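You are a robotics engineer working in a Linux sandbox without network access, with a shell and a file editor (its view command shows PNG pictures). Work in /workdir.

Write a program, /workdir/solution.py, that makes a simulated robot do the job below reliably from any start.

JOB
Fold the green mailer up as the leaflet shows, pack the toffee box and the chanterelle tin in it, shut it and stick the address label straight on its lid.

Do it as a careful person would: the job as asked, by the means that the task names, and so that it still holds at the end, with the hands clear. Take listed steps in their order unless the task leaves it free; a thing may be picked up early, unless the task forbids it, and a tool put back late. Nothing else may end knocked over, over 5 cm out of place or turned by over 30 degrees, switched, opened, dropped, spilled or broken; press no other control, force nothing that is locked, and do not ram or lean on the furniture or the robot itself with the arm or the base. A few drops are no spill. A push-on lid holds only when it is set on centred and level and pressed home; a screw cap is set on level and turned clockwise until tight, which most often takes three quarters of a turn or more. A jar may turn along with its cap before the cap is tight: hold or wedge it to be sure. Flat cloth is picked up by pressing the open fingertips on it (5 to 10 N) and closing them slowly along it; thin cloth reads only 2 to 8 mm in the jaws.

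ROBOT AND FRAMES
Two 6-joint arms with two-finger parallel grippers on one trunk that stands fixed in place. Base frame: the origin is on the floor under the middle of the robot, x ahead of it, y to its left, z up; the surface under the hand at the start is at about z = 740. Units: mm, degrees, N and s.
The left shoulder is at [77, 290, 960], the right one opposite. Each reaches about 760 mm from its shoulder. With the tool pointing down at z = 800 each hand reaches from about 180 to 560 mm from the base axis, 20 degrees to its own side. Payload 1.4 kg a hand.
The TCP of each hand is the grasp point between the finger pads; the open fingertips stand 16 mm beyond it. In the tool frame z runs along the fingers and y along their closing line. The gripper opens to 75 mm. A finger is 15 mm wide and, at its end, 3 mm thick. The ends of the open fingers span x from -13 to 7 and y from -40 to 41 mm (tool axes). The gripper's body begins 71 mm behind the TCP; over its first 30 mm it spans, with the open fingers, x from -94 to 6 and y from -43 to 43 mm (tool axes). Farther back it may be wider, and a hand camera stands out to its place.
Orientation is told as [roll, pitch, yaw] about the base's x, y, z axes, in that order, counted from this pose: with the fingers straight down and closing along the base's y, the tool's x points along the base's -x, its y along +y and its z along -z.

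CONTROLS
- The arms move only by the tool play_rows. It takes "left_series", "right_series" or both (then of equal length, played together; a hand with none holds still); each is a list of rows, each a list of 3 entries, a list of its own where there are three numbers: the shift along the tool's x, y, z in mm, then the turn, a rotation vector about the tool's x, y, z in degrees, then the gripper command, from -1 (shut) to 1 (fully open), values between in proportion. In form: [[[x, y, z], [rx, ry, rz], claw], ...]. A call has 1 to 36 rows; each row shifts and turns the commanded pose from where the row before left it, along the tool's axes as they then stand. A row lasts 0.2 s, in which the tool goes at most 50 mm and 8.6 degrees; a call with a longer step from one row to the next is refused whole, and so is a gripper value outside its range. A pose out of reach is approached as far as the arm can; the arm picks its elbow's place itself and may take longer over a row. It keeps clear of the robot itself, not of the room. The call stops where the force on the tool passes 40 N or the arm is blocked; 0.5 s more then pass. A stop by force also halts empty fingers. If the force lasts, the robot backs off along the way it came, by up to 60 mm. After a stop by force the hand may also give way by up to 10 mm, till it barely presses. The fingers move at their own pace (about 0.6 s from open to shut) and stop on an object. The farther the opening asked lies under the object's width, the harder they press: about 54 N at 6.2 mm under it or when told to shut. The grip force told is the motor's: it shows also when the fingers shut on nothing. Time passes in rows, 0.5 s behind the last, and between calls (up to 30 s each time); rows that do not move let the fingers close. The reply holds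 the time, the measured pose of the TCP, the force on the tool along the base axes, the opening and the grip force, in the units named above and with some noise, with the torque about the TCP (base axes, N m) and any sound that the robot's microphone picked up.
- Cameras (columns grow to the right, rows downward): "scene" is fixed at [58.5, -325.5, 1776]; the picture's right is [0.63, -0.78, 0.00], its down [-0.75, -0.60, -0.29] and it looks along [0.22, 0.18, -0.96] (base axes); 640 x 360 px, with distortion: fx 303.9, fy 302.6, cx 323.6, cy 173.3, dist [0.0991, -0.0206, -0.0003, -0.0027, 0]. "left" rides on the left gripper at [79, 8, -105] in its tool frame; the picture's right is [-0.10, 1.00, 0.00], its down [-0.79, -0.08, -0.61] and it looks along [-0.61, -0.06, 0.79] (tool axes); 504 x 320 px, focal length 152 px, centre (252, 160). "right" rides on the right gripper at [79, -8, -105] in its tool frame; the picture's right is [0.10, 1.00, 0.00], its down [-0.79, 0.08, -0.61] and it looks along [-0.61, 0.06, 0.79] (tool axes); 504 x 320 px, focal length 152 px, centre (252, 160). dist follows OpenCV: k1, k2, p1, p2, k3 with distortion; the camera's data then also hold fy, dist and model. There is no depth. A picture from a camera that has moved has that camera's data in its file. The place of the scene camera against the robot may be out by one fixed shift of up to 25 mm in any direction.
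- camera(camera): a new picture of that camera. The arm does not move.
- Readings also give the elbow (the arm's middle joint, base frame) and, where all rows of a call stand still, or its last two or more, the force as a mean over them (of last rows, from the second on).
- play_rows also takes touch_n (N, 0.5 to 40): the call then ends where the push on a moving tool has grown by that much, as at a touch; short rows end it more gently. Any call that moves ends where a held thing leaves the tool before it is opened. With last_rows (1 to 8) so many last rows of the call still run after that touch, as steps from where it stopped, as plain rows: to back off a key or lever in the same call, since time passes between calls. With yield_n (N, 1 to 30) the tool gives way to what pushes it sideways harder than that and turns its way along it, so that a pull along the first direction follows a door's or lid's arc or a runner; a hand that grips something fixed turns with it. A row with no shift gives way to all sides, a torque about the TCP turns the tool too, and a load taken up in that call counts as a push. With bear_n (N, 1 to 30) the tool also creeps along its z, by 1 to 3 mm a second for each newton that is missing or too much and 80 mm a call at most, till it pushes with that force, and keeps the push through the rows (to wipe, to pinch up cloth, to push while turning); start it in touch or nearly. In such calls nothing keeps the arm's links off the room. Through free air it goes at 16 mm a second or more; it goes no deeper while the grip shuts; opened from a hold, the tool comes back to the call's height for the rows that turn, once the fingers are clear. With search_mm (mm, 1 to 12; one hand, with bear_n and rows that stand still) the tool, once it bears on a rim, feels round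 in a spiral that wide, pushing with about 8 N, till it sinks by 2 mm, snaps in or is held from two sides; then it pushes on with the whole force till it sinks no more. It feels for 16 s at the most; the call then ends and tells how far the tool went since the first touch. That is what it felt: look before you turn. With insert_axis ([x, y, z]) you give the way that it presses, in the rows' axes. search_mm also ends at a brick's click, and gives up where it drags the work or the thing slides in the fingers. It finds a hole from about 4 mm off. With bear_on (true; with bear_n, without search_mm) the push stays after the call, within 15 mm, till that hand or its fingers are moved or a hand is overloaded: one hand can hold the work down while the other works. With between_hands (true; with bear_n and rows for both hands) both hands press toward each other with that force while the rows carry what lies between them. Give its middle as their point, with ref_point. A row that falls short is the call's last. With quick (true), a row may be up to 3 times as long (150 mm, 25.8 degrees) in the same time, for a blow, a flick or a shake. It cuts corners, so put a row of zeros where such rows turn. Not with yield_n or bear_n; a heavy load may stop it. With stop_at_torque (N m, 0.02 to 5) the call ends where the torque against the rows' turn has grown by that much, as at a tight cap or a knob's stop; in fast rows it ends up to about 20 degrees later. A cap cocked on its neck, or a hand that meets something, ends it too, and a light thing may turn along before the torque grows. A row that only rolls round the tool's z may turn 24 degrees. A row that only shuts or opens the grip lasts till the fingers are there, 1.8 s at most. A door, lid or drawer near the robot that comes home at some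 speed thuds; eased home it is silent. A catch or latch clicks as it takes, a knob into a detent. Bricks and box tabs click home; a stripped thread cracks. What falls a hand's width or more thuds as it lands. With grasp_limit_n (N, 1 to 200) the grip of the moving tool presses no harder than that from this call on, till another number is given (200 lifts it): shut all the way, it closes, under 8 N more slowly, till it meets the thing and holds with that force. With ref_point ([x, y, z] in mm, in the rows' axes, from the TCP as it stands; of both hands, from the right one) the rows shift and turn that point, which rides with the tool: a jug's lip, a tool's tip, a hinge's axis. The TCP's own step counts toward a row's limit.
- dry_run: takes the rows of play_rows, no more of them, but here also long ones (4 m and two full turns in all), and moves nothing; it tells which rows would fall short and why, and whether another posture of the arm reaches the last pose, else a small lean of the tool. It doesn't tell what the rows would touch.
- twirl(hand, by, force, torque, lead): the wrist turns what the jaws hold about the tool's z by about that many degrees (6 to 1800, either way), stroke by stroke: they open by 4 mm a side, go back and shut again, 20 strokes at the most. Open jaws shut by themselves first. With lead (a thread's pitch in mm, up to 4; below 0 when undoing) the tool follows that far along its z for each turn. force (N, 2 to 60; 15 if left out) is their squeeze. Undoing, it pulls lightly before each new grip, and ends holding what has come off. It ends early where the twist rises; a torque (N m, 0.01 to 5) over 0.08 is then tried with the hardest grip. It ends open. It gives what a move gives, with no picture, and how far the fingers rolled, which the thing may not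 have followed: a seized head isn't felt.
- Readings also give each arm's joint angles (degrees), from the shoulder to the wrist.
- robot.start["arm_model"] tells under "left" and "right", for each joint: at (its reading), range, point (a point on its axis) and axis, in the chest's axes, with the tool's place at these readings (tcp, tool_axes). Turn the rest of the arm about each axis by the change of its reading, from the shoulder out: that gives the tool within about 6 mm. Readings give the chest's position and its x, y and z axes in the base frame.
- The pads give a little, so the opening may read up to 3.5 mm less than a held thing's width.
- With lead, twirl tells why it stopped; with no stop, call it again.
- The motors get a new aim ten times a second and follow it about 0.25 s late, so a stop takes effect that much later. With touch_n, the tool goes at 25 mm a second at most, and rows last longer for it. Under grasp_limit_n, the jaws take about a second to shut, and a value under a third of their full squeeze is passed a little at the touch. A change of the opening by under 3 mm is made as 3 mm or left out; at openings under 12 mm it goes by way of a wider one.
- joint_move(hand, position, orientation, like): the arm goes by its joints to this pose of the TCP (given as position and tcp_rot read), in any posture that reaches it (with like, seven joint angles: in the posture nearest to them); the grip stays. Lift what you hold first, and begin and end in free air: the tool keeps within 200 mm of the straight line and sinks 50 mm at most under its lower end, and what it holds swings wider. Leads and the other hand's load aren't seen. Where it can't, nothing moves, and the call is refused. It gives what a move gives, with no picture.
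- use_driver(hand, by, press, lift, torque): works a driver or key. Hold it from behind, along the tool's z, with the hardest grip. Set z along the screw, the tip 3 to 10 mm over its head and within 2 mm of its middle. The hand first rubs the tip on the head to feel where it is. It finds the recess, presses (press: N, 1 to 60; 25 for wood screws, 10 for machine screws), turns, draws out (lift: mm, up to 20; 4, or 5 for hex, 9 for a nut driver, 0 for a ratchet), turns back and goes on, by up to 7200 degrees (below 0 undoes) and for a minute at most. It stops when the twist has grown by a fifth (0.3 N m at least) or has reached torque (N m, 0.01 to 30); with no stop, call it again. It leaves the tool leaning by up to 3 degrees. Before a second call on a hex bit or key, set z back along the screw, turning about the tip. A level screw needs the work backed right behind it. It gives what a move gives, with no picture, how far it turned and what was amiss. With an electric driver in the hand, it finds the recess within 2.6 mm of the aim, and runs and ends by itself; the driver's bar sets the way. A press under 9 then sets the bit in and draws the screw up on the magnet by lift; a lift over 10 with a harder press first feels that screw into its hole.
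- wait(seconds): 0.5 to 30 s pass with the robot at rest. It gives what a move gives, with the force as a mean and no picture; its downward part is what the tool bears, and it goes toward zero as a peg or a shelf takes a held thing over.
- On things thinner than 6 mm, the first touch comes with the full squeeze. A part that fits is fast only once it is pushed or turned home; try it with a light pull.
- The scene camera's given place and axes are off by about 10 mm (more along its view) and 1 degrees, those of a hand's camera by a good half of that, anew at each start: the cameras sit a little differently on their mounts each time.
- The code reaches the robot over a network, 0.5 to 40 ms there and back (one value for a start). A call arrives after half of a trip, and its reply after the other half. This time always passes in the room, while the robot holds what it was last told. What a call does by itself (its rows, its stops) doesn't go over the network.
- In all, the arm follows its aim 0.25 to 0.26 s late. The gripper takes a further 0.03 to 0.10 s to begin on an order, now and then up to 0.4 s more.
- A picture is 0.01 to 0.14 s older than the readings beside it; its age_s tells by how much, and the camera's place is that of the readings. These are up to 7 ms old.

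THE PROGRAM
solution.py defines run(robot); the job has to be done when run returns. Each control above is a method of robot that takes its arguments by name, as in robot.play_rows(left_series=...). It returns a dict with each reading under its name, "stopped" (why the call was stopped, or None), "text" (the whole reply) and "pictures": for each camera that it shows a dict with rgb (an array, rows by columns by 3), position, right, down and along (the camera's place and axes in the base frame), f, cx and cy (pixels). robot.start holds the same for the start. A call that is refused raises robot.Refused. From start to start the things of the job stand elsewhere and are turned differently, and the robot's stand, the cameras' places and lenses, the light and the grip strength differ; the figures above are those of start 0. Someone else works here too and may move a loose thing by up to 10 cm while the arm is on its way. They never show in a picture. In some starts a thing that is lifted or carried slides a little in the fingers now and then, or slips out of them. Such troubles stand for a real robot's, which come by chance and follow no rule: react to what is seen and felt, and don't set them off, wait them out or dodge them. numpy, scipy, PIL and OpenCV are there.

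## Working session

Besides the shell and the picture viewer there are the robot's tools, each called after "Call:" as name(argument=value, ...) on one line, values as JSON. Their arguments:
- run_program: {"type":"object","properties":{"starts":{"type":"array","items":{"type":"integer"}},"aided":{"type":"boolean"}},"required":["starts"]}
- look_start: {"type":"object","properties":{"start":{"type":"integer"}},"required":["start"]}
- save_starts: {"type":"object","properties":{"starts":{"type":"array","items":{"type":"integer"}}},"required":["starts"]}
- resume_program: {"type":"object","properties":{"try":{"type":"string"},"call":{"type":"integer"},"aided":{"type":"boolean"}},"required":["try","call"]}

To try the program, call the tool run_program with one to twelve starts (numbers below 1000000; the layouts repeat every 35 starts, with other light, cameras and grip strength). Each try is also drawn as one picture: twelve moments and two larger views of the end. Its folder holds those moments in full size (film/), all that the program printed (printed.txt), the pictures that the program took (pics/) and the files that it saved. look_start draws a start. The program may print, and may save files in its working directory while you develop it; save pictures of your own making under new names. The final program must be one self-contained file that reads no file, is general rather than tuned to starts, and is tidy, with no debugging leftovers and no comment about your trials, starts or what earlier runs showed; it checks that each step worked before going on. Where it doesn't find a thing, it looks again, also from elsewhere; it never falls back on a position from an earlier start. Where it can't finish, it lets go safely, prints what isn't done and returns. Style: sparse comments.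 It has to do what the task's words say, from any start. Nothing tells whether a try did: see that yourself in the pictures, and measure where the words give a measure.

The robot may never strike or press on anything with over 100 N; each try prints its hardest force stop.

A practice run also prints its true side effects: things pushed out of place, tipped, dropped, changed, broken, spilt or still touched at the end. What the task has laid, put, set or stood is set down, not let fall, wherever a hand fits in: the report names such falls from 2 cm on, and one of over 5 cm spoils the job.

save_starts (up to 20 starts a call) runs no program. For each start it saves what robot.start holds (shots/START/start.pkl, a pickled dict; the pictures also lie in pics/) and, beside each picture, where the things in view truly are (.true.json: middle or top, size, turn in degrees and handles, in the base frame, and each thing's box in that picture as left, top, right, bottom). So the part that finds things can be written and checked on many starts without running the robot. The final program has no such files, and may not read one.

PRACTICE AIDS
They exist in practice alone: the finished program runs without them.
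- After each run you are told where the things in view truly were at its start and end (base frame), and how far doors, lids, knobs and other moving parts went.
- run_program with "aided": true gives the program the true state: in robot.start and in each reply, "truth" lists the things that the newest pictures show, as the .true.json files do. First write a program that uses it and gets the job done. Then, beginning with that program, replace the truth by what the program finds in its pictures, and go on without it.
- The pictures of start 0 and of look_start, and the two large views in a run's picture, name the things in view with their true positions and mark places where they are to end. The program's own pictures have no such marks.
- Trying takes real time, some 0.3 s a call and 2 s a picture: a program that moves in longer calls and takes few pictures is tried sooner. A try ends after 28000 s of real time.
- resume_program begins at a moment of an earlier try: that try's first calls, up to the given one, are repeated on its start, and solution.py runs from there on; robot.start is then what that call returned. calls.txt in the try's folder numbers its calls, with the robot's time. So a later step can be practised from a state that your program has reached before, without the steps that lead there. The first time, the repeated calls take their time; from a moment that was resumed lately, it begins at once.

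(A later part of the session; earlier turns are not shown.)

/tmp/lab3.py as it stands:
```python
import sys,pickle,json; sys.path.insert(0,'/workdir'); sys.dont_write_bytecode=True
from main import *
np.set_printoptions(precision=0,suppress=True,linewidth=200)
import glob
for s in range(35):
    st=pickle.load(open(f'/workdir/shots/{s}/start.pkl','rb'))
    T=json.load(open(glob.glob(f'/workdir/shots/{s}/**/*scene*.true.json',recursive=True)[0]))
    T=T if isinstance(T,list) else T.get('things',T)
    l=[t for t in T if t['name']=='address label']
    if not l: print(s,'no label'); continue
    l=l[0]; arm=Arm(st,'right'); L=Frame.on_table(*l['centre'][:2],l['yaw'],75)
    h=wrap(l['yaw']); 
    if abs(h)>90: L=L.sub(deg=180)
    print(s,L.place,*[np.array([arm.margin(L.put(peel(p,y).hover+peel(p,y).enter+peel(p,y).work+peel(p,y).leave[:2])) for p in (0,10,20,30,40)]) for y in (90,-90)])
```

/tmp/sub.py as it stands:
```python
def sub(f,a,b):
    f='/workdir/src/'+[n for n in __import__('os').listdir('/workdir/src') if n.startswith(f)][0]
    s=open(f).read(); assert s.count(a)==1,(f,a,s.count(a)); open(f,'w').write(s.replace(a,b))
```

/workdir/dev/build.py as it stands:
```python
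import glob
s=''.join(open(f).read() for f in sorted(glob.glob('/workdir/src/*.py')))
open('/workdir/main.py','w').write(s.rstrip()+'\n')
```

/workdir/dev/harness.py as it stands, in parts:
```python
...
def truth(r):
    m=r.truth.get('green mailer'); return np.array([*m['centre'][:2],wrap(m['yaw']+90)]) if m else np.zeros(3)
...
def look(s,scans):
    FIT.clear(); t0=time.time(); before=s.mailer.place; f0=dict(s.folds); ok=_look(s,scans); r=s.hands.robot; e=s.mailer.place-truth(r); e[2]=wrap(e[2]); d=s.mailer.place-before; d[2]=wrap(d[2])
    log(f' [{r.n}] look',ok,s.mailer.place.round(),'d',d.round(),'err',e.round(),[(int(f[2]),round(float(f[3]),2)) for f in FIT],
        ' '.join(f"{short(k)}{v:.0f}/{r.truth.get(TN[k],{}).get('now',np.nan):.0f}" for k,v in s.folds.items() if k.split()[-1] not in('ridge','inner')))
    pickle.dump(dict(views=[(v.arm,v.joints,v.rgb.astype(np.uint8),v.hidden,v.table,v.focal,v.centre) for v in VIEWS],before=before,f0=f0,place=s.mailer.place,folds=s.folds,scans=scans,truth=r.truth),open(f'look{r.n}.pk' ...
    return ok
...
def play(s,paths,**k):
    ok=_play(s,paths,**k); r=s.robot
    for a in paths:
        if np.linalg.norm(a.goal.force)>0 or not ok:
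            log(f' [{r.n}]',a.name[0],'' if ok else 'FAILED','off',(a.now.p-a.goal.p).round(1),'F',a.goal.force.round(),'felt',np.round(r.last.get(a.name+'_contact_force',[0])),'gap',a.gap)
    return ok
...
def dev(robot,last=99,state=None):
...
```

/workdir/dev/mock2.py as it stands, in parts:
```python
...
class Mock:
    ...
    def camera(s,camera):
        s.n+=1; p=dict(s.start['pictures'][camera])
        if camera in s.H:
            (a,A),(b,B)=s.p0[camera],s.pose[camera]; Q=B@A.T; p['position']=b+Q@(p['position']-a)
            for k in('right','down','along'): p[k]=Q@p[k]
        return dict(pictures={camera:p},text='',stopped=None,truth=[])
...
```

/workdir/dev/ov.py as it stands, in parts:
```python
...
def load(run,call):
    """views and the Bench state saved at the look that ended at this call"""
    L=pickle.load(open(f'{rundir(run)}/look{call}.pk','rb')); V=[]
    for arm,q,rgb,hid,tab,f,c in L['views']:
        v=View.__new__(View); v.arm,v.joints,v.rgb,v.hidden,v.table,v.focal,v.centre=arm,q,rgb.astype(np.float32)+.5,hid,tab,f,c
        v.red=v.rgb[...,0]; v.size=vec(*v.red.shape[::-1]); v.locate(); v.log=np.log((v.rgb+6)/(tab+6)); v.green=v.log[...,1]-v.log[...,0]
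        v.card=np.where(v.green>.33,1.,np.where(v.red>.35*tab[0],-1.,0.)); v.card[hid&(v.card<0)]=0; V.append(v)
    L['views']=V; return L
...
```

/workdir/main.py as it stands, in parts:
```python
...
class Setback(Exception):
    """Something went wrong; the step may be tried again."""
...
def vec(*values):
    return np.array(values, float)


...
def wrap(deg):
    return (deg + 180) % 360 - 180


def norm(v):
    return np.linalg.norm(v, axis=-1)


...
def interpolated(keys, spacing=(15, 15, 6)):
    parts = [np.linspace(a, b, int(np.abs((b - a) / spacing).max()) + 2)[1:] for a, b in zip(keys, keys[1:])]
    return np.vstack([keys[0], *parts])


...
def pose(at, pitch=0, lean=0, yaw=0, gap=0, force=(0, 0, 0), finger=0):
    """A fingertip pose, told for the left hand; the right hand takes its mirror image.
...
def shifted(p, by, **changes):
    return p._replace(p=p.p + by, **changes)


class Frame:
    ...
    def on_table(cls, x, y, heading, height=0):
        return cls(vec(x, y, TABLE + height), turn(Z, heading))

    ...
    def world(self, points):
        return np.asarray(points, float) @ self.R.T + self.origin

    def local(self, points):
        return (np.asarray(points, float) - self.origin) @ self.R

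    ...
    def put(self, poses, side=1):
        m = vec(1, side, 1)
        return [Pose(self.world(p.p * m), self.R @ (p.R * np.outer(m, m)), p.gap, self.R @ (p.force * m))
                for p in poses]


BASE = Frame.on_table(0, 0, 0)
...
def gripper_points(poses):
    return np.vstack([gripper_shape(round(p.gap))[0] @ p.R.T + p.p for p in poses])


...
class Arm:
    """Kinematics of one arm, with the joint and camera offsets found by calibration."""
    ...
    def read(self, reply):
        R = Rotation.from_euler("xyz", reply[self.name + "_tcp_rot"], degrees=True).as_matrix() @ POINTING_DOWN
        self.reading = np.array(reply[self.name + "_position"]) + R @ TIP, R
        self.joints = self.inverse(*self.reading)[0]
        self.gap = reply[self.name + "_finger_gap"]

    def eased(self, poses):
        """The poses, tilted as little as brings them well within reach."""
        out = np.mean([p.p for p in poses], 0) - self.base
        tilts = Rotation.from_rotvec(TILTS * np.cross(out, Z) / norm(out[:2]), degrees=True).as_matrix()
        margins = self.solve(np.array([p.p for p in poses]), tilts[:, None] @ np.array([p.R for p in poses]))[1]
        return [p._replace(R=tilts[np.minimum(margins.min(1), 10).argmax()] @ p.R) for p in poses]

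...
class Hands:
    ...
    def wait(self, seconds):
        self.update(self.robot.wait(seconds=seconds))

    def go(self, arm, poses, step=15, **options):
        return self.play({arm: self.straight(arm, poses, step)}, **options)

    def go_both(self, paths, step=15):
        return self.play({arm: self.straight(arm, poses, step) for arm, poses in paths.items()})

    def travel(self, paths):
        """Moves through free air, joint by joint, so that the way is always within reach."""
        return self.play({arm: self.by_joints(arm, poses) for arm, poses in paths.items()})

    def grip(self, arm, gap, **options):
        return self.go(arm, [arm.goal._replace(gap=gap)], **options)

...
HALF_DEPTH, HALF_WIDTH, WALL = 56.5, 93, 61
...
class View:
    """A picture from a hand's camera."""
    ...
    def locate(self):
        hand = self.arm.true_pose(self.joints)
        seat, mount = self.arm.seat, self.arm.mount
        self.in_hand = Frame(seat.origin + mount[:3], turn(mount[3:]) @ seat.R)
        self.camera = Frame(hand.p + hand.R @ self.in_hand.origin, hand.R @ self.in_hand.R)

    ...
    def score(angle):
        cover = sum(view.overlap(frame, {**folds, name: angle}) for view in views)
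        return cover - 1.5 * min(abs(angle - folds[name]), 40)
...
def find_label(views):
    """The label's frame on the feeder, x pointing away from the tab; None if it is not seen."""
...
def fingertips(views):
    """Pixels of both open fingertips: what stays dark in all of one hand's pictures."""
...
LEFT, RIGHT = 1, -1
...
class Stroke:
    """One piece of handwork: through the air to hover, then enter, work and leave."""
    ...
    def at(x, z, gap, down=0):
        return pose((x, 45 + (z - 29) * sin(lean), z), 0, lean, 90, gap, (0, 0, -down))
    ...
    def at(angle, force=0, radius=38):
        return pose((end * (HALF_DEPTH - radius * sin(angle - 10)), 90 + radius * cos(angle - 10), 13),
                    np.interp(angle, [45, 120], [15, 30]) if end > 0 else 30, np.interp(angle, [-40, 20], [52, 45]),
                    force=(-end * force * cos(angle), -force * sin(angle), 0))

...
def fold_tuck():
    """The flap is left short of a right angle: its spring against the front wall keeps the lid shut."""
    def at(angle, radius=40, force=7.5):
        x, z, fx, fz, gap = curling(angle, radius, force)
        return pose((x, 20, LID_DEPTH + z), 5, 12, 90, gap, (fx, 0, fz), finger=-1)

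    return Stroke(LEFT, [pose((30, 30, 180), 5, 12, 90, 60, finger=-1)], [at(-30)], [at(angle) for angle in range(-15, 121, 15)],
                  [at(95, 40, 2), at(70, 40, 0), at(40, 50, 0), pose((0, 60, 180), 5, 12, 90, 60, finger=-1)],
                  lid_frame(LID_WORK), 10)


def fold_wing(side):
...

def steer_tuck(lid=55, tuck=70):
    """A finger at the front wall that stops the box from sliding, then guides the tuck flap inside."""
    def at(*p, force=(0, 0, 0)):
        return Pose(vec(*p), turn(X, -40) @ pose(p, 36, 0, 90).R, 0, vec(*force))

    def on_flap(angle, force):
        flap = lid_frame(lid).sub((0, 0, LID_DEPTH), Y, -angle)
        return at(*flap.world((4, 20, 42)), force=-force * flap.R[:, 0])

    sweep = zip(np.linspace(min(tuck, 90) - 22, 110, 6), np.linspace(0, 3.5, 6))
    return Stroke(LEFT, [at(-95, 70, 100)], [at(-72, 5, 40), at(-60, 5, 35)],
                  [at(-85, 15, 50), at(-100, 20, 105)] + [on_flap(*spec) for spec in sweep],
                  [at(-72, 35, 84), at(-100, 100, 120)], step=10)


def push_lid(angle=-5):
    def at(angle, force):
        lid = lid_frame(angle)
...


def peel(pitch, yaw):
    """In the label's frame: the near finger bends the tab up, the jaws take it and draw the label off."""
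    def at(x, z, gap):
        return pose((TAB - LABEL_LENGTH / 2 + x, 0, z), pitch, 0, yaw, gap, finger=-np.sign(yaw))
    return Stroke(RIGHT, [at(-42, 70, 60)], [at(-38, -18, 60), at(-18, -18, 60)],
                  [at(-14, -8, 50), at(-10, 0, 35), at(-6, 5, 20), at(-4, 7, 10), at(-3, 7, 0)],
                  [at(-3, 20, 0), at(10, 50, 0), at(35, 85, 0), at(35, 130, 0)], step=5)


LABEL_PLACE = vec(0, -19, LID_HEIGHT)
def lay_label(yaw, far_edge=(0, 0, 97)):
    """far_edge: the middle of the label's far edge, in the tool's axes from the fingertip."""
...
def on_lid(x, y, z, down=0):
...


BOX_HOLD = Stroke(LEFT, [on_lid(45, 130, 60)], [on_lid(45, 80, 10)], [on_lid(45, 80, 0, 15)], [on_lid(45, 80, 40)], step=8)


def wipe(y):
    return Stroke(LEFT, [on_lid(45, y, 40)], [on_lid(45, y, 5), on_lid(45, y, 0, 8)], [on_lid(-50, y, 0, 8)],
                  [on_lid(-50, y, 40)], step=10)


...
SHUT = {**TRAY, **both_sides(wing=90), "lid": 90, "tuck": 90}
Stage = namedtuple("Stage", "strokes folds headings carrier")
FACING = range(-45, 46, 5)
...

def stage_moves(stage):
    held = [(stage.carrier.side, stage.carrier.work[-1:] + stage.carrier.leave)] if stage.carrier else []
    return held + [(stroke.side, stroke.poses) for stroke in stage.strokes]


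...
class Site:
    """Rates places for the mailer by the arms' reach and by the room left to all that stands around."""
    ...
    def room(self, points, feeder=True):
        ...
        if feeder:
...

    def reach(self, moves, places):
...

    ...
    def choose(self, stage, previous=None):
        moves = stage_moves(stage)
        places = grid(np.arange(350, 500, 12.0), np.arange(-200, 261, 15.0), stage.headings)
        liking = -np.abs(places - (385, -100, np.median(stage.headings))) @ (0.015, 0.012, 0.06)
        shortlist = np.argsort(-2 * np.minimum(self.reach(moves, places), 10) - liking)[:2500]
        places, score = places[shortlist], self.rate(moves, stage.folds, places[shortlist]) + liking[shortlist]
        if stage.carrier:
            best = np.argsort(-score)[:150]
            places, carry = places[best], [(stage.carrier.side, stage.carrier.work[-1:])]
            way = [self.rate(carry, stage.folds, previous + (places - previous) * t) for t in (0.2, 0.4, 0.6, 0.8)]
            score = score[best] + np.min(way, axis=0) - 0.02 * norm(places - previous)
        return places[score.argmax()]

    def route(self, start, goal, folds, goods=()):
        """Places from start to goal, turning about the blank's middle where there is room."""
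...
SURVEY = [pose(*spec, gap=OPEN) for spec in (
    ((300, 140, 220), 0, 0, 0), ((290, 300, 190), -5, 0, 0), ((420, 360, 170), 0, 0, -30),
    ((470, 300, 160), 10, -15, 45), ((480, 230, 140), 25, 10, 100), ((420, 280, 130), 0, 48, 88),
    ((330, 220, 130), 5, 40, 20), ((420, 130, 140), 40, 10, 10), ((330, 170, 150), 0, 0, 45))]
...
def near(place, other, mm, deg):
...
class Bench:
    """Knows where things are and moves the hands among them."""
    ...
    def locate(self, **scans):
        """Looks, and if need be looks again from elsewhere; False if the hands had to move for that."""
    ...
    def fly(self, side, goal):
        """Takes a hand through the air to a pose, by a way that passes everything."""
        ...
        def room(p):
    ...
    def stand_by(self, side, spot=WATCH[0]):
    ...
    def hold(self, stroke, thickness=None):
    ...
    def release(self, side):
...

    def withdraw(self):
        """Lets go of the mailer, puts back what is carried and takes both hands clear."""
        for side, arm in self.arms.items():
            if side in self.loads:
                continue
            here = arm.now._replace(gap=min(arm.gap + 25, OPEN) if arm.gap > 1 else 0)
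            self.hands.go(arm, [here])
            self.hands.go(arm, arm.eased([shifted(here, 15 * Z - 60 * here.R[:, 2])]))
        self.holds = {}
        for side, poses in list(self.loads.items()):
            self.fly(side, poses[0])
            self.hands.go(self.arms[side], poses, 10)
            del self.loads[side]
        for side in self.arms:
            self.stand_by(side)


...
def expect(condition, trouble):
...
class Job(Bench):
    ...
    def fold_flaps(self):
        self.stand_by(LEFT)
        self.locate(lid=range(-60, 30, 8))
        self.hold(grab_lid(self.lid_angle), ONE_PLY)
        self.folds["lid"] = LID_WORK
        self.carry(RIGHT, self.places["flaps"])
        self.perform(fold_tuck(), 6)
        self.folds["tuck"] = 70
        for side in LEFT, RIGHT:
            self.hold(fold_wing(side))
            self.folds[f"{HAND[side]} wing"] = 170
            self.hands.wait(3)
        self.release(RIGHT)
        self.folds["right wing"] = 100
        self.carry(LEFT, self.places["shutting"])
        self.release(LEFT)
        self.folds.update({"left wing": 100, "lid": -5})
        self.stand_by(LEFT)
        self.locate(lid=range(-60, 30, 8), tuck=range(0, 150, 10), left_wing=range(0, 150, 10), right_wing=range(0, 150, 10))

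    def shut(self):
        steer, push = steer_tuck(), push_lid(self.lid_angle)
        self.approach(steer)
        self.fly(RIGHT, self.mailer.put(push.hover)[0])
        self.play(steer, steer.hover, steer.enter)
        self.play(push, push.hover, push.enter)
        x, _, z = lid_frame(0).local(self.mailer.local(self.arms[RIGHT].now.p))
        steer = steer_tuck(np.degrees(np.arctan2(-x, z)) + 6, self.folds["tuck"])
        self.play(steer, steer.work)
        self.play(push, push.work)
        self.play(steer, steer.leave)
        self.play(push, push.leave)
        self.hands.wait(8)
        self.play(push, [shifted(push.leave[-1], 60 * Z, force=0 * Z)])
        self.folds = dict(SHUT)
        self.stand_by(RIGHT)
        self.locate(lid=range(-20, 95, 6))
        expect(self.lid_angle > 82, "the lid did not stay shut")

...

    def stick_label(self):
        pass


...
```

```bash
cd /workdir; sed -i "s/l\['yaw'\],75)/l['yaw']+90,75)/; s/h=wrap(l\['yaw'\])/h=wrap(l['yaw']+90)/" /tmp/lab3.py; python3 /tmp/lab3.py
```

```text
0 [ 268. -418.  -23.] [27. 18.  9.  1. -7.] [29. 21. 13.  5. -2.]
1 [ 240. -363.  -17.] [18. 11.  4. -2. -6.] [19. 12.  5. -0. -5.]
2 [ 485. -396.   37.] [-22. -26. -29. -32. -35.] [16. 24. 31. 38. 44.]
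3 [ 464. -414.    8.] [8. 6. 5. 4. 4.] [22. 34. 46. 49. 41.]
4 [ 598. -357.   16.] [3. 8. 7. 7. 8.] [-14.   6.  25.  44.  56.]
5 [ 403. -365.  -28.] [29. 39. 39. 29. 21.] [17. 15. 14. 13.  9.]
6 [ 399. -291.   20.] [15. 14. 13. 11.  7.] [30. 39. 37. 28. 20.]
7 [ 392. -425.  -15.] [30. 30. 30. 21. 11.] [29. 40. 35. 25. 15.]
8 [ 452. -413.  -13.] [26. 32. 32. 32. 23.] [26. 39. 39. 35. 25.]
9 [ 361. -348.   37.] [-18. -24. -30. -37. -44.] [30. 34. 39. 41. 39.]
10 [ 569. -438.   13.] [ 2.  1. -0. -1.  0.] [-10.   8.  26.  44.  61.]
11 [ 299. -443.  -17.] [23. 22. 15.  5. -4.] [31. 31. 22. 14.  7.]
12 [ 533. -354.   14.] [11. 10.  9.  9.  9.] [14. 29. 43. 57. 51.]
13 [ 394. -426.   20.] [-12. -16. -19. -23. -27.] [27. 34. 41. 47. 43.]
14 [ 345. -230.   16.] [31. 30. 20. 10.  0.] [31. 31. 21. 11.  2.]
15 [ 372. -274.   -6.] [31. 38. 28. 19. 10.] [25. 25. 22. 12.  2.]
16 [ 437. -359.  -33.] [26. 37. 47. 41. 33.] [8. 6. 5. 3. 3.]
17 [ 404. -374.    7.] [14. 13. 12. 10. 10.] [29. 39. 40. 31. 23.]
18 [ 614. -210.   25.] [-9. 13. 15. 15. 16.] [-21.  -0.  20.  41.  49.]
19 [ 361. -477.   30.] [-36. -41. -47. -54. -61.] [26. 29. 31. 33. 33.]
20 [ 399. -331.    2.] [28. 29. 28. 18.  7.] [30. 40. 32. 22. 13.]
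21 [ 234. -234.   -6.] [23. 18. 14. 11.  9.] [ 10.   5.  -4. -24. -60.]
22 [ 337. -423.   -3.] [13. 11.  9.  7.  1.] [31. 38. 30. 23. 16.]
23 [ 516. -381.  -29.] [17. 31. 45. 56. 47.] [13. 12. 11. 11. 11.]
24 [ 553. -372.   18.] [4. 3. 2. 2. 2.] [ 4. 23. 38. 52. 62.]
25 [ 314. -314.  -16.] [30. 26. 18. 10.  3.] [25. 20. 11.  2. -7.]
26 [ 405. -388.   38.] [-26. -31. -36. -41. -47.] [26. 31. 35. 39. 41.]
27 [ 398. -362.  -36.] [29. 38. 42. 34. 26.] [ 7.  4.  2.  0. -1.]
28 [ 548. -293.    9.] [17. 25. 25. 25. 25.] [14. 31. 43. 43. 42.]
29 [ 376. -217.   -2.] [30. 39. 33. 25. 16.] [18. 17. 15. 14.  4.]
30 [ 309. -405.  -31.] [31. 28. 19. 10.  2.] [30. 24. 14.  5. -5.]
31 [ 538. -251.    0.] [16. 32. 41. 41. 40.] [18. 27. 27. 27. 27.]
32 [ 372. -348.  -21.] [31. 39. 29. 20. 11.] [23. 23. 22. 12.  2.]
33 [ 550. -446.   21.] [ -8. -11. -12. -13. -13.] [-9. 10. 25. 40. 54.]
34 [ 597. -203.  -27.] [-22.  -6.   9.  25.  39.] [ -8. -10. -11. -12. -11.]
```

```bash
cd /workdir; cat > /tmp/lab4.py <<'E'
import sys,pickle,json; sys.path.insert(0,'/workdir'); sys.dont_write_bytecode=True
from main import *
np.set_printoptions(precision=0,suppress=True,linewidth=200)
st=pickle.load(open(f'/workdir/shots/10/start.pkl','rb'))
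arms={1:Arm(st,'left'),-1:Arm(st,'right')}
site=Site.__new__(Site); site.arms=arms
H=np.arange(-30,61,10)
print(H)
for x in (370,400,430):
  for y in (-160,-110,-60,-10):
    pl=np.array([(x,y,h) for h in H],float)
    f=lambda S:site.reach([(s.side,s.poses) for s in S],pl)
    w=fold_wing(LEFT)
    print(x,y,'+90',f([lay_label(90)]),'-90',f([lay_label(-90)]),'shut',f([steer_tuck(),push_lid()]),'hold',f([BOX_HOLD,wipe(-19)]),'wing',site.reach([(1,w.work[-1:]+w.leave)],pl))
E
python3 /tmp/lab4.py
```

```text
[-30 -20 -10   0  10  20  30  40  50  60]
370 -160 +90 [ 36.  41.  35.  29.  23.  19.  17.   7. -11. -28.] -90 [-54. -37. -18.   2.  16.  18.  23.  29.  37.  42.] shut [ 27.  35.  33.  21.   5. -18. -23. -37. -50. -59.] hold [-11.  12.  27.  40.  51.  46.  39.  35.  36.  41.] wing [17. 27. 34. 44. 35. 28. 26. 28. 35. 35.]
370 -110 +90 [ 31.  37.  42.  38.  32.  26.  23.  21.   3. -14.] -90 [-61. -47. -30. -11.   8.  21.  24.  29.  36.  44.] shut [ 27.  26.  26.  30.  15. -13. -20. -37. -51. -63.] hold [-10.  25.  35.  39.  47.  40.  31.  27.  26.  30.] wing [13. 24. 30. 39. 29. 21. 17. 18. 24. 31.]
370 -60 +90 [25. 31. 37. 42. 42. 36. 31. 29. 14. -2.] -90 [-61. -53. -38. -21.  -3.  14.  28.  32.  38.  45.] shut [ 24.  19.  18.  20.  24.   1. -19. -38. -54. -69.] hold [-14.  21.  34.  36.  42.  36.  26.  20.  18.  21.] wing [-0. 19. 26. 33. 26. 16. 10.  9. 13. 20.]
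370 -10 +90 [18. 25. 31. 37. 42. 46. 41. 35. 23.  7.] -90 [-61. -58. -43. -28. -11.   5.  21.  34.  42.  45.] shut [ 18.  14.  11.  12.  18.   2. -20. -41. -60. -76.] hold [-14.  13.  28.  34.  38.  35.  23.  16.  12.  12.] wing [-13.   4.  23.  28.  26.  14.   6.   2.   5.  10.]
400 -160 +90 [ 36.  41.  40.  33.  28.  24.  22.   5. -12. -28.] -90 [-47. -31. -13.   6.  22.  25.  30.  36.  44.  40.] shut [ 34.  39.  32.  16. -12. -20. -37. -52. -64. -74.] hold [-26.   0.  15.  28.  40.  49.  44.  40.  40.  41.] wing [ 2. 26. 33. 42. 41. 33. 30. 31. 36. 38.]
400 -110 +90 [ 31.  36.  42.  42.  36.  31.  28.  17.   0. -16.] -90 [-55. -40. -24.  -6.  12.  27.  31.  36.  43.  42.] shut [ 34.  31.  30.  26.   6. -15. -34. -51. -66. -78.] hold [-19.  10.  29.  39.  45.  46.  37.  32.  30.  33.] wing [ 6. 23. 29. 37. 36. 27. 22. 21. 26. 34.]
400 -60 +90 [24. 31. 37. 42. 45. 40. 36. 26. 11. -5.] -90 [-61. -47. -32. -15.   2.  18.  32.  38.  45.  43.] shut [ 30.  25.  22.  23.   9. -12. -33. -52. -69. -83.] hold [-17.  11.  33.  36.  41.  43.  32.  25.  22.  23.] wing [-2. 17. 25. 32. 33. 22. 15. 13. 16. 23.]
400 -10 +90 [16. 23. 30. 36. 41. 45. 42. 32. 19.  4.] -90 [-62. -52. -38. -22.  -6.   9.  25.  36.  46.  42.] shut [ 24.  19.  15.  15.   6. -12. -34. -55. -74. -90.] hold [-24.   4.  26.  34.  37.  42.  30.  21.  16.  15.] wing [-14.   3.  22.  27.  33.  20.  11.   6.   7.  13.]
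430 -160 +90 [ 35.  40.  44.  38.  33.  30.  19.   3. -13. -28.] -90 [-42. -26.  -8.   9.  26.  31.  37.  43.  42.  37.] shut [ 42.  41.  28.   8. -14. -34. -51. -66. -79. -89.] hold [-40. -12.   3.  17.  28.  38.  46.  45.  44.  35.] wing [-13.  20.  32.  40.  48.  39.  34.  34.  39.  42.]
430 -110 +90 [ 30.  36.  41.  45.  41.  36.  29.  14.  -2. -17.] -90 [-50. -35. -19.  -2.  15.  30.  37.  43.  44.  39.] shut [ 42.  36.  32.  13.  -7. -29. -49. -66. -80. -92.] hold [-34.  -5.  16.  31.  43.  53.  44.  37.  35.  36.] wing [-9. 23. 28. 36. 43. 33. 27. 25. 28. 36.]
430 -60 +90 [22. 29. 35. 41. 45. 44. 35. 23.  8. -7.] -90 [-56. -42. -27. -11.   5.  21.  34.  44.  44.  39.] shut [ 36.  30.  26.  13.  -5. -26. -48. -67. -83. -97.] hold [-29.  -8.  27.  36.  40.  48.  39.  31.  27.  27.] wing [-8. 16. 25. 31. 40. 29. 21. 17. 19. 25.]
430 -10 +90 [12. 20. 28. 35. 40. 43. 40. 29. 16.  1.] -90 [-61. -48. -33. -18.  -2.  13.  28.  38.  43.  36.] shut [  30.   25.   21.   10.   -9.  -27.  -49.  -70.  -88. -104.] hold [-26. -15.  22.  34.  37.  43.  36.  27.  21.  20.] wing [-18.   2.  22.  27.  34.  27.  17.  11.  11.  15.]
```

```bash
cd /workdir
cat > /tmp/e1.py <<'E'
exec(open('/tmp/sub.py').read())
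sub('c','[at(angle) for angle in range(-15, 121, 15)]','[at(angle) for angle in np.linspace(-15, 127, 10)]')
sub('c','''flap.world((4, 20, 42))''','''flap.world((4, 20, 37))''')
sub('c','''    sweep = zip(np.linspace(min(tuck, 90) - 22, 110, 6), np.linspace(0, 3.5, 6))
    return Stroke(LEFT, [at(-95, 70, 100)], [at(-72, 5, 40), at(-60, 5, 35)],
                  [at(-85, 15, 50), at(-100, 20, 105)] + [on_flap(*spec) for spec in sweep],''',
'''    sweep = zip(np.linspace(min(tuck, 90) - 30, 114, 7), (0, 0, 0.5, 1.5, 2.5, 3, 3.5))
    return Stroke(LEFT, [at(-95, 70, 100)], [at(-72, 5, 40), at(-60, 5, 35)],
                  [at(-90, 15, 50), at(-108, 20, 105), at(-100, 20, 135)] + [on_flap(*spec) for spec in sweep],''')
sub('c','def steer_tuck(lid=55, tuck=70):','def steer_tuck(lid=52, tuck=75):')
sub('f','np.degrees(np.arctan2(-x, z)) + 6,','np.degrees(np.arctan2(-x, z)) + 3,')
sub('f','''        self.folds["tuck"] = 70''','''        self.folds["tuck"] = 75''')
sub('f','''        self.hands.wait(8)
        self.play(push, [shifted''','''        self.hands.wait(15)
        self.play(push, [shifted''')
sub('c','''def wipe(y):
    return Stroke(LEFT, [on_lid(45, y, 40)], [on_lid(45, y, 5), on_lid(45, y, 0, 8)], [on_lid(-50, y, 0, 8)],
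                  [on_lid(-50, y, 40)], step=10)
''','''def wipe(across):
    y = LABEL_PLACE[1] + across
    return Stroke(LEFT, [on_lid(45, y, 30)], [on_lid(45, y, 5), on_lid(45, y, 0, 6)], [on_lid(-50, y, 0, 6)],
                  [on_lid(-50, y, 30)], step=10)


def beside_box(out, z, push=0):
    return pose((0, HALF_WIDTH + 3 + out, z), 0, 20, force=(0, -push, 0))
''')
sub('d','''def stage_moves(stage):''','''def labelling(yaw):
    return Stage([lay_label(yaw), BOX_HOLD, wipe(-24), wipe(24)], SHUT, FACING, None)


def stage_moves(stage):''')
sub('d','''            score = score[best] + np.min(way, axis=0) - 0.02 * norm(places - previous)
        return places[score.argmax()]''','''            score = score[best] + np.min(way, axis=0)
        if previous is not None:
            score -= 0.02 * norm(places - previous)
        return places[score.argmax()]''')
sub('e','''    def withdraw(self):''','''    def shove(self, place):
        """Slides the shut box between two fingertips."""
        def tips(side, places, *how):
            return [self.arms[side].eased(Frame.on_table(*p).put([beside_box(*how)], side))[0] for p in places]

        def together(*legs):
            paths = {arm: sum((tips(side, *leg) for leg in legs), []) for side, arm in self.arms.items()}
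            if not self.hands.go_both(paths, 10):
                raise Setback("the box could not be moved")

        for side in self.arms:
            self.fly(side, tips(side, [self.mailer.place], 25, 110)[0])
        self.locate()
        way = interpolated([self.mailer.place, place], (15, 15, 5))
        together((way[:1], 25, 110), (way[:1], 15, 25), (way[:1], 0, 25, 2), (way, 0, 25, 5))
        together((way[-1:], 0, 25), (way[-1:], 15, 25), (way[-1:], 25, 110))
        self.mailer = Frame.on_table(*place)
        self.locate()

    def withdraw(self):''')
sub('f','''    def stick_label(self):
        pass
''','''    def see_label(self):
        """Finds the label anew with the right hand's camera."""
        found = find_label([View(self.hands, self.arms[RIGHT])])
        for spot in [] if found else BASE.put(SURVEY[1:5], RIGHT):
            self.fly(RIGHT, spot)
            found = find_label([View(self.hands, self.arms[RIGHT])])
            if found:
                break
        expect(found, "the label is not to be seen on its feeder")
        stayed = near(found.place, self.label.place, 15, 8)
        self.label = self.site.label = found
        return stayed

    def peeling(self):
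        """The pitch and yaw of the hand that best reach the label."""
        def rate(way):
            poses = self.label.put(peel(*way).poses)
            margin = min(self.arms[RIGHT].margin(poses[:-1]), self.site.room(gripper_points(poses), feeder=False))
            return min(margin, 10) - abs(way[0] - 25) / 10 + way[1] / 60
        return max(((pitch, yaw) for pitch in range(0, 46, 5) for yaw in (90, -90)), key=rate)

    def place_box(self, yaw):
        stage = labelling(yaw)
        for _ in range(3):
            place = self.site.choose(stage, self.mailer.place)
            here, there = self.site.rate(stage_moves(stage), SHUT, np.array([self.mailer.place, place]))
            if here > there - 8:
                return
            self.release(LEFT)
            self.shove(place)

    def take_label(self):
        """Peels the label off its feeder while the left hand holds the box; gives the yaw of the grip."""
        arm = self.arms[RIGHT]
        for _ in range(4):
            pitch, yaw = self.peeling()
            self.place_box(yaw)
            self.hold(BOX_HOLD)
            stroke = peel(pitch, yaw)
            self.fly(RIGHT, self.label.put(stroke.hover)[0])
            if self.see_label():
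                break
        self.play(stroke, stroke.hover, stroke.enter, stroke.work, frame=self.label)
        self.hands.wait(1)
        self.hands.go(arm, self.label.put(stroke.leave[:2]) + arm.eased(self.label.put(stroke.leave[2:])), 8)
        return yaw

    def stick_label(self):
        lay = lay_label(self.take_label())
        self.hands.travel({self.arms[RIGHT]: self.mailer.put(lay.hover)})
        self.look({})
        self.play(lay, lay.hover, lay.enter, lay.work)
        self.play(lay, lay.leave)
        self.stand_by(RIGHT)
        self.release(LEFT)
        for across in 0, -24, 24:
            stroke = wipe(across)
            self.play(stroke, stroke.poses)
''')
E
python3 /tmp/e1.py; python3 dev/build.py; cat > solution.py <<'E'
exec(open('/workdir/dev/harness.py').read())
main.ATTEMPTS=1
_p=Bench.play
def play2(s,stroke,*parts,**k):
    _p(s,stroke,*parts,**k); lab(s)
def lab(s):
    r=s.hands.robot; t=r.truth['address label']; M=Frame.on_table(*truth(r)); a=s.arms[RIGHT].now; c=vec(*t['centre'])
    print(r.n,'box',truth(r),r.truth['lid']['now'],'label',M.local(c).round(),wrap(t['yaw']+90-M.heading),t['tilt'],t['foot_top_z'],'in tool',(c-a.p)@a.R,flush=True)
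Bench.play=play2
_l=Bench.look
def look3(s,sc):
    o=_l(s,sc); lab(s); return o
Bench.look=look3
def run(robot): dev(robot,state=(79,11))
E
```

```text
(no output)
```

Call:
resume_program(try="079_start10", call=262, aided=true)

```text
start 10: the program ran to its end; ended at 713 s after 55 calls; force stops 0; side effects: none; picture: runs/080_start10/film.png
truly, at the start (base frame, mm): green mailer middle [448.0, 16.0, 741.0], turned -179.0 degrees; toffee box middle [595.0, 214.0, 749.0], turned -37.0 degrees; green mailer inside top [448.0, 12.0, 743.0], turned -179.0 degrees; chanterelle tin middle [458.0, 313.0, 749.0], turned -46.0 degrees; address label middle [569.0, -438.0, 815.0], turned -77.0 degrees; green mailer right back ear middle [334.0, -70.0, 741.0], turned to 0.0 degrees (shut 90.0, open 0.0); green mailer right lid wing middle [345.0, -158.0, 741.0], turned to 0.0 degrees (shut 90.0, open 0.0); green mailer right outer wall middle [324.0, 15.0, 741.0], turned to -0.0 degrees (shut 90.0, open 0.0); green mailer right wall top middle [290.0, 15.0, 741.0], turned to -0.0 degrees (shut 90.0, open 0.0); green mailer right inner wall middle [256.0, 14.0, 741.0], turned to -0.0 degrees (shut 90.0, open 0.0); green mailer back wall middle [448.0, -71.0, 741.0], turned to -0.0 degrees (shut 90.0, open 0.0); green mailer lid middle [449.0, -156.0, 741.0], turned to -0.0 degrees (shut 90.0, open 0.0); green mailer right front ear middle [332.0, 101.0, 741.0], turned to -0.0 degrees (shut 90.0, open 0.0); green mailer tuck flap middle [450.0, -238.0, 741.0], turned to -0.0 degrees (shut 90.0, open 0.0); green mailer front wall middle [447.0, 103.0, 741.0], turned to 0.0 degrees (shut 90.0, open 0.0); green mailer left lid wing middle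 [554.0, -156.0, 741.0], turned to 0.0 degrees (shut 90.0, open 0.0)
truly, at the end (base frame, mm): address label middle [396.0, -101.0, 803.0], turned -76.0 degrees; green mailer left wall top middle [370.0, 6.0, 803.0], turned to 85.6 degrees (shut 90.0, open 0.0); green mailer right wall top middle [414.0, -169.0, 803.0], turned to 83.8 degrees (shut 90.0, open 0.0); green mailer left outer wall middle [369.0, 9.0, 772.0], turned to 89.6 degrees (shut 90.0, open 0.0); green mailer left inner wall middle [371.0, 2.0, 773.0], turned to 93.7 degrees (shut 90.0, open 0.0); green mailer right outer wall middle [415.0, -172.0, 772.0], turned to 89.6 degrees (shut 90.0, open 0.0); green mailer right inner wall middle [413.0, -165.0, 773.0], turned to 95.5 degrees (shut 90.0, open 0.0); green mailer front wall middle [337.0, -95.0, 772.0], turned to 89.3 degrees (shut 90.0, open 0.0); green mailer lid middle [392.0, -81.0, 800.0], turned to 91.3 degrees (shut 90.0, open 0.0); green mailer back wall middle [446.0, -68.0, 772.0], turned to 91.1 degrees (shut 90.0, open 0.0); label feeder middle [594.0, -432.0, 777.0], turned -77.0 degrees
truly, parts that move: green mailer right back ear turns from 90 (shut) to 0 (open) degrees: 0 at the start, 0 to 0 on the way, 0 at the end; green mailer right lid wing turns from 90 (shut) to 0 (open) degrees: 0 at the start, 0 to 99.6 on the way, 99.4 at the end; green mailer right outer wall turns from 90 (shut) to 0 (open) degrees: -0 at the start, -0 to 90.4 on the way, 89.6 at the end; green mailer right wall top turns from 90 (shut) to 0 (open) degrees: -0 at the start, -0 to 83.8 on the way, 83.8 at the end; green mailer right inner wall turns from 90 (shut) to 0 (open) degrees: -0 at the start, -0 to 95.5 on the way, 95.5 at the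 end; green mailer back wall turns from 90 (shut) to 0 (open) degrees: -0 at the start, -0 to 91.3 on the way, 91.1 at the end; green mailer lid turns from 90 (shut) to 0 (open) degrees: -0 at the start, -0 to 91.3 on the way, 91.3 at the end; green mailer right front ear turns from 90 (shut) to 0 (open) degrees: -0 at the start, -0 to -0 on the way, -0 at the end
266 box [396. -47.  -4.] 91.2 label [ 200. -378.   75.] 17.0 0 [814.0, 816.0] in tool [-182.4 -259.8  -53.8]
270 box [396. -47.  -4.] 91.2 label [ 200. -378.   75.] 17.0 0 [814.0, 816.0] in tool [  42.5 -309.5   64.7]
274 box [392. -77.  12.] 91.1 label [  98. -390.   75.] 1.0 0 [814.0, 816.0] in tool [ -84.2 -266.8  -58.9]
278 box [392. -77.  12.] 91.1 label [  98. -390.   75.] 1.0 0 [814.0, 816.0] in tool [  15.3 -300.9   69.1]
282 box [392. -77.  12.] 91.1 label [  98. -390.   75.] 1.0 0 [814.0, 816.0] in tool [-114.3 -262.7  -54.9]
286 box [393. -76.  15.] 91.1 label [  76. -395.   75.] -2.0 0 [814.0, 816.0] in tool [ -85.6 -267.8  -60.4]
289 box [393. -76.  15.] 91.1 label [  76. -395.   75.] -2.0 0 [814.0, 816.0] in tool [ -85.5 -267.9  -59.8]
293 box [393. -76.  15.] 91.1 label [  76. -395.   75.] -2.0 0 [814.0, 816.0] in tool [  14.6 -298.4   69.3]
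296 box [393. -76.  15.] 91.1 label [  76. -395.   75.] -2.0 0 [814.0, 816.0] in tool [  14.3 -298.7   68.8]
297 box [393. -76.  15.] 91.1 label [  76. -395.   75.] -2.0 0 [814.0, 816.0] in tool [  14.2 -298.6   68.8]
300 box [393. -76.  15.] 91.1 label [  86. -396.   92.] -3.0 0 [815.0, 849.0] in tool [ 3.8 40.  17. ]
304 box [393. -76.  15.] 91.1 label [ 26. -17. 153.] 0.0 73 [839.0, 947.0] in tool [ 2.1 -0.  34.5]
305 box [393. -76.  15.] 91.1 label [ 10. -20.  86.] 0.0 13 [804.0, 849.0] in tool [ 0.4 38.6 17.5]
306 box [390. -77.  14.] 91.1 label [ -1. -20.  63.] 0.0 3 [801.0, 805.0] in tool [ -0.3  54.6 106.5]
308 box [390. -77.  14.] 91.1 label [ -1. -20.  63.] 0.0 3 [801.0, 805.0] in tool [-184.5   18.8  141.5]
309 box [390. -78.  14.] 91.3 label [  0. -21.  63.] 0.0 2 [801.0, 805.0] in tool [-184.2   17.3  141.3]
310 box [390. -78.  14.] 91.3 label [  0. -21.  63.] 0.0 2 [801.0, 805.0] in tool [-184.    17.5  141.4]
311 box [392. -81.  14.] 91.3 label [ -1. -20.  63.] 0.0 2 [801.0, 805.0] in tool [-182.    15.2  140.9]
12 ok @311 241s fr89 ba91 li91 tu88 lfe90 lbe90 lw103 lo90 lr86 li94 rfe90 rbe90 rw99 ro90 rr84 ri96
```

View /workdir/runs/080_start10/film.png

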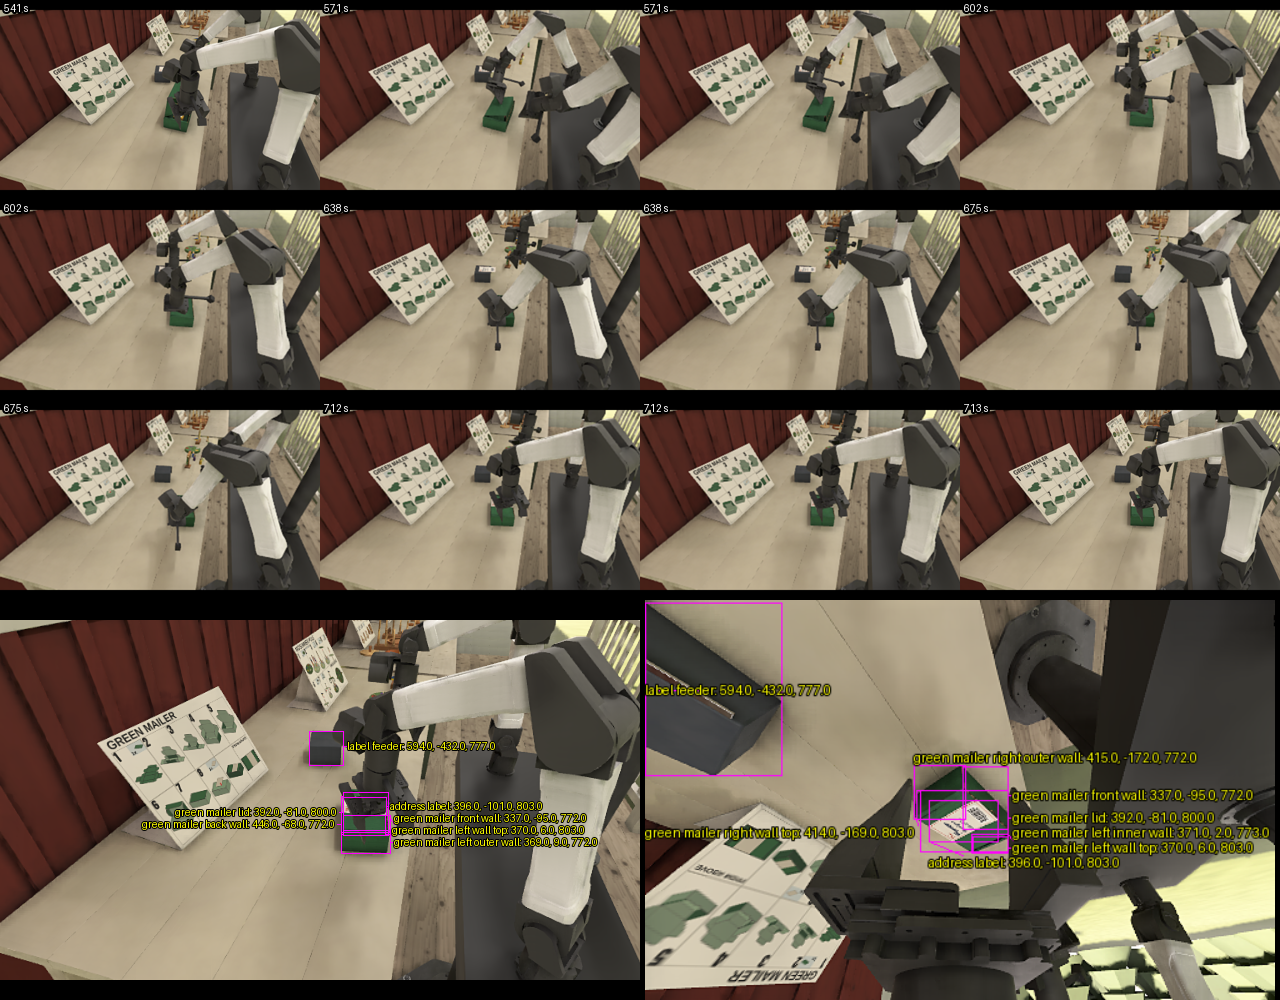

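```bash
cd /workdir; cat runs/080*/log.txt | cut -c1-150
```

```text
== 12 stick the label on
 [266] look False [391. -50.  -1.] d [0. 0. 0.] err [-5. -3.  3.] [(199, 0.47), (207, 0.47)] fr95/89 ba91/91 li5/91 tu77/88 lfe84/90 rfe80/90 lbe82/90
 [270] look True [389. -51.  -4.] d [-2. -0. -3.] err [-7. -4. -0.] [(308, 0.64), (308, 0.64)] fr90/89 ba92/91 li28/91 tu77/88 lfe83/90 rfe79/90 lbe83
 [271] l  off [ 4.1 -1.6  0.2] F [ 1. -5.  0.] felt [ 4.  2. -3.] gap 0.0
 [271] r  off [-4.1  3.9  4.5] F [-1.  5.  0.] felt [ 3. -3.  0.] gap 0.0
 [274] look False [386. -80.  15.] d [0. 0. 0.] err [-6. -3.  3.] [(176, 0.48), (203, 0.4)] fr90/89 ba92/91 li28/91 tu77/88 lfe83/90 rfe79/90 lbe83/90
 [278] look True [384. -80.  11.] d [-2. -0. -4.] err [-8. -3. -1.] [(347, 0.77), (348, 0.78)] fr91/89 ba91/91 li43/91 tu77/88 lfe82/90 rfe80/90 lbe83
 [282] look True [385. -80.  12.] d [0. 0. 1.] err [-7. -3. -0.] [(282, 0.6), (285, 0.55)] fr87/89 ba90/91 li41/91 tu77/88 lfe85/90 rfe84/90 lbe86/90 
 [283] l  off [ 4.3 -3.2  1. ] F [ 1. -5.  0.] felt [ 4.  1. -3.] gap 0.0
 [283] r  off [-2.   3.5  4.1] F [-1.  5.  0.] felt [-2. -3.  0.] gap 0.0
 [286] look True [387. -81.  14.] d [ 1. -1. -1.] err [-6. -5. -1.] [(296, 0.64), (296, 0.64)] fr88/89 ba90/91 li42/91 tu77/88 lfe86/90 rfe85/90 lbe86
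 [289] look False [387. -81.  14.] d [0. 0. 0.] err [-6. -5. -1.] [(255, 0.59), (255, 0.59)] fr88/89 ba90/91 li42/91 tu77/88 lfe86/90 rfe85/90 lbe86/9
 [293] look True [386. -80.  14.] d [-1.  1. -0.] err [-7. -4. -1.] [(360, 0.78), (359, 0.78)] fr90/89 ba91/91 li46/91 tu77/88 lfe83/90 rfe82/90 lbe83
 [296] look True [390. -77.  14.] d [4. 3. 0.] err [-3. -1. -1.] [(251, 0.63), (230, 0.64)] fr91/89 ba96/91 li41/91 tu77/88 lfe83/90 rfe81/90 lbe86/90
 [297] l  off [-25.3  25.8 -33.5] F [  0.   0. -15.] felt [-2.  2.  1.] gap 0.0
 [304] look False [390. -77.  14.] d [0. 0. 0.] err [-3. -1. -1.] [(90, 0.57), (90, 0.57)] fr91/89 ba96/91 li41/91 tu77/88 lfe83/90 rfe81/90 lbe86/90 
```

```bash
cd /workdir; nproc; free -g | head -2; cat > /tmp/e2.py <<'E'
exec(open('/tmp/sub.py').read())
sub('c','''BOX_HOLD = Stroke(LEFT, [on_lid(45, 130, 60)], [on_lid(45, 80, 10)], [on_lid(45, 80, 0, 15)], [on_lid(45, 80, 40)], step=8)''',
'''BOX_HOLD = Stroke(LEFT, [on_lid(35, 130, 70)], [on_lid(35, 62, 12), on_lid(35, 62, -2)], [on_lid(35, 62, -2, 12)],
                  [on_lid(35, 62, -2), on_lid(35, 70, 40)], step=8)''')
sub('c','''def peel(pitch, yaw):''','''def press_lid(angle):
    push = push_lid()
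    above = shifted(push.leave[-1], 70 * Z, force=0 * Z)


def peel(pitch, yaw):''') if 0 else 0
E
python3 /tmp/e2.py; cat dev/mock2.py | head -60; cat dev/build.py
```

```text
2
               total        used        free      shared  buff/cache   available
Mem:               3           0           3           0           0           3
# kinematic stand-in for main.py: python3 dev/mock2.py start   (runs solution.py; start pictures stand in for all pictures)
import sys,os,pickle,numpy as np
from scipy.spatial.transform import Rotation as Rot
R0=np.diag([-1.,1,-1])
class Mock:
    Refused=RuntimeError
    def __init__(s,st):
        s.start=pickle.load(open(f'/workdir/shots/{st}/start.pkl','rb')); s.H=('left','right'); s.n=0
        s.pose={h:(np.array(s.start[h+'_position']),Rot.from_euler('xyz',s.start[h+'_tcp_rot'],degrees=True).as_matrix()@R0) for h in s.H}; s.gap={h:75 for h in s.H}; s.p0=dict(s.pose); s.hook=None
    def reply(s):
        s.n+=1; r=dict(s.start,stopped=None,text='',truth=[]); r.pop('pictures')
        for h in s.H: r.update({h+'_position':s.pose[h][0],h+'_tcp_rot':Rot.from_matrix(s.pose[h][1]@R0).as_euler('xyz',degrees=True),h+'_finger_gap':s.gap[h]})
        return r
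    def camera(s,camera):
        s.n+=1; p=dict(s.start['pictures'][camera])
        if camera in s.H:
            (a,A),(b,B)=s.p0[camera],s.pose[camera]; Q=B@A.T; p['position']=b+Q@(p['position']-a)
            for k in('right','down','along'): p[k]=Q@p[k]
        return dict(pictures={camera:p},text='',stopped=None,truth=[])
    def wait(s,seconds): assert .5<=seconds<=30; return s.reply()
    def play_rows(s,left_series=None,right_series=None,**kw):
        S={h:x for h,x in(('left',left_series),('right',right_series)) if x}; assert len(set(map(len,S.values())))==1
        for i in range(max(map(len,S.values()))):
            for h,x in S.items():
                p,R=s.pose[h]; t,w,g=x[i]; assert len(x)<=36 and np.linalg.norm(t)<=50 and np.linalg.norm(w)<=8.6 and -1<=g<=1,(s.n,h,x[i])
                s.pose[h]=p+R@t,R@Rot.from_rotvec(w,degrees=True).as_matrix(); s.gap[h]=(g+1)*37.5
            if s.hook: s.hook(s)
        return s.reply()
if __name__=='__main__':
    os.makedirs('/tmp/mock',exist_ok=True); os.chdir('/tmp/mock')
    N={}; exec(open('/workdir/solution.py').read(),N); r=Mock(int(sys.argv[1])); N['run'](r); print('ok',r.n)
import glob
s=''.join(open(f).read() for f in sorted(glob.glob('/workdir/src/*.py')))
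open('/workdir/main.py','w').write(s.rstrip()+'\n')
```

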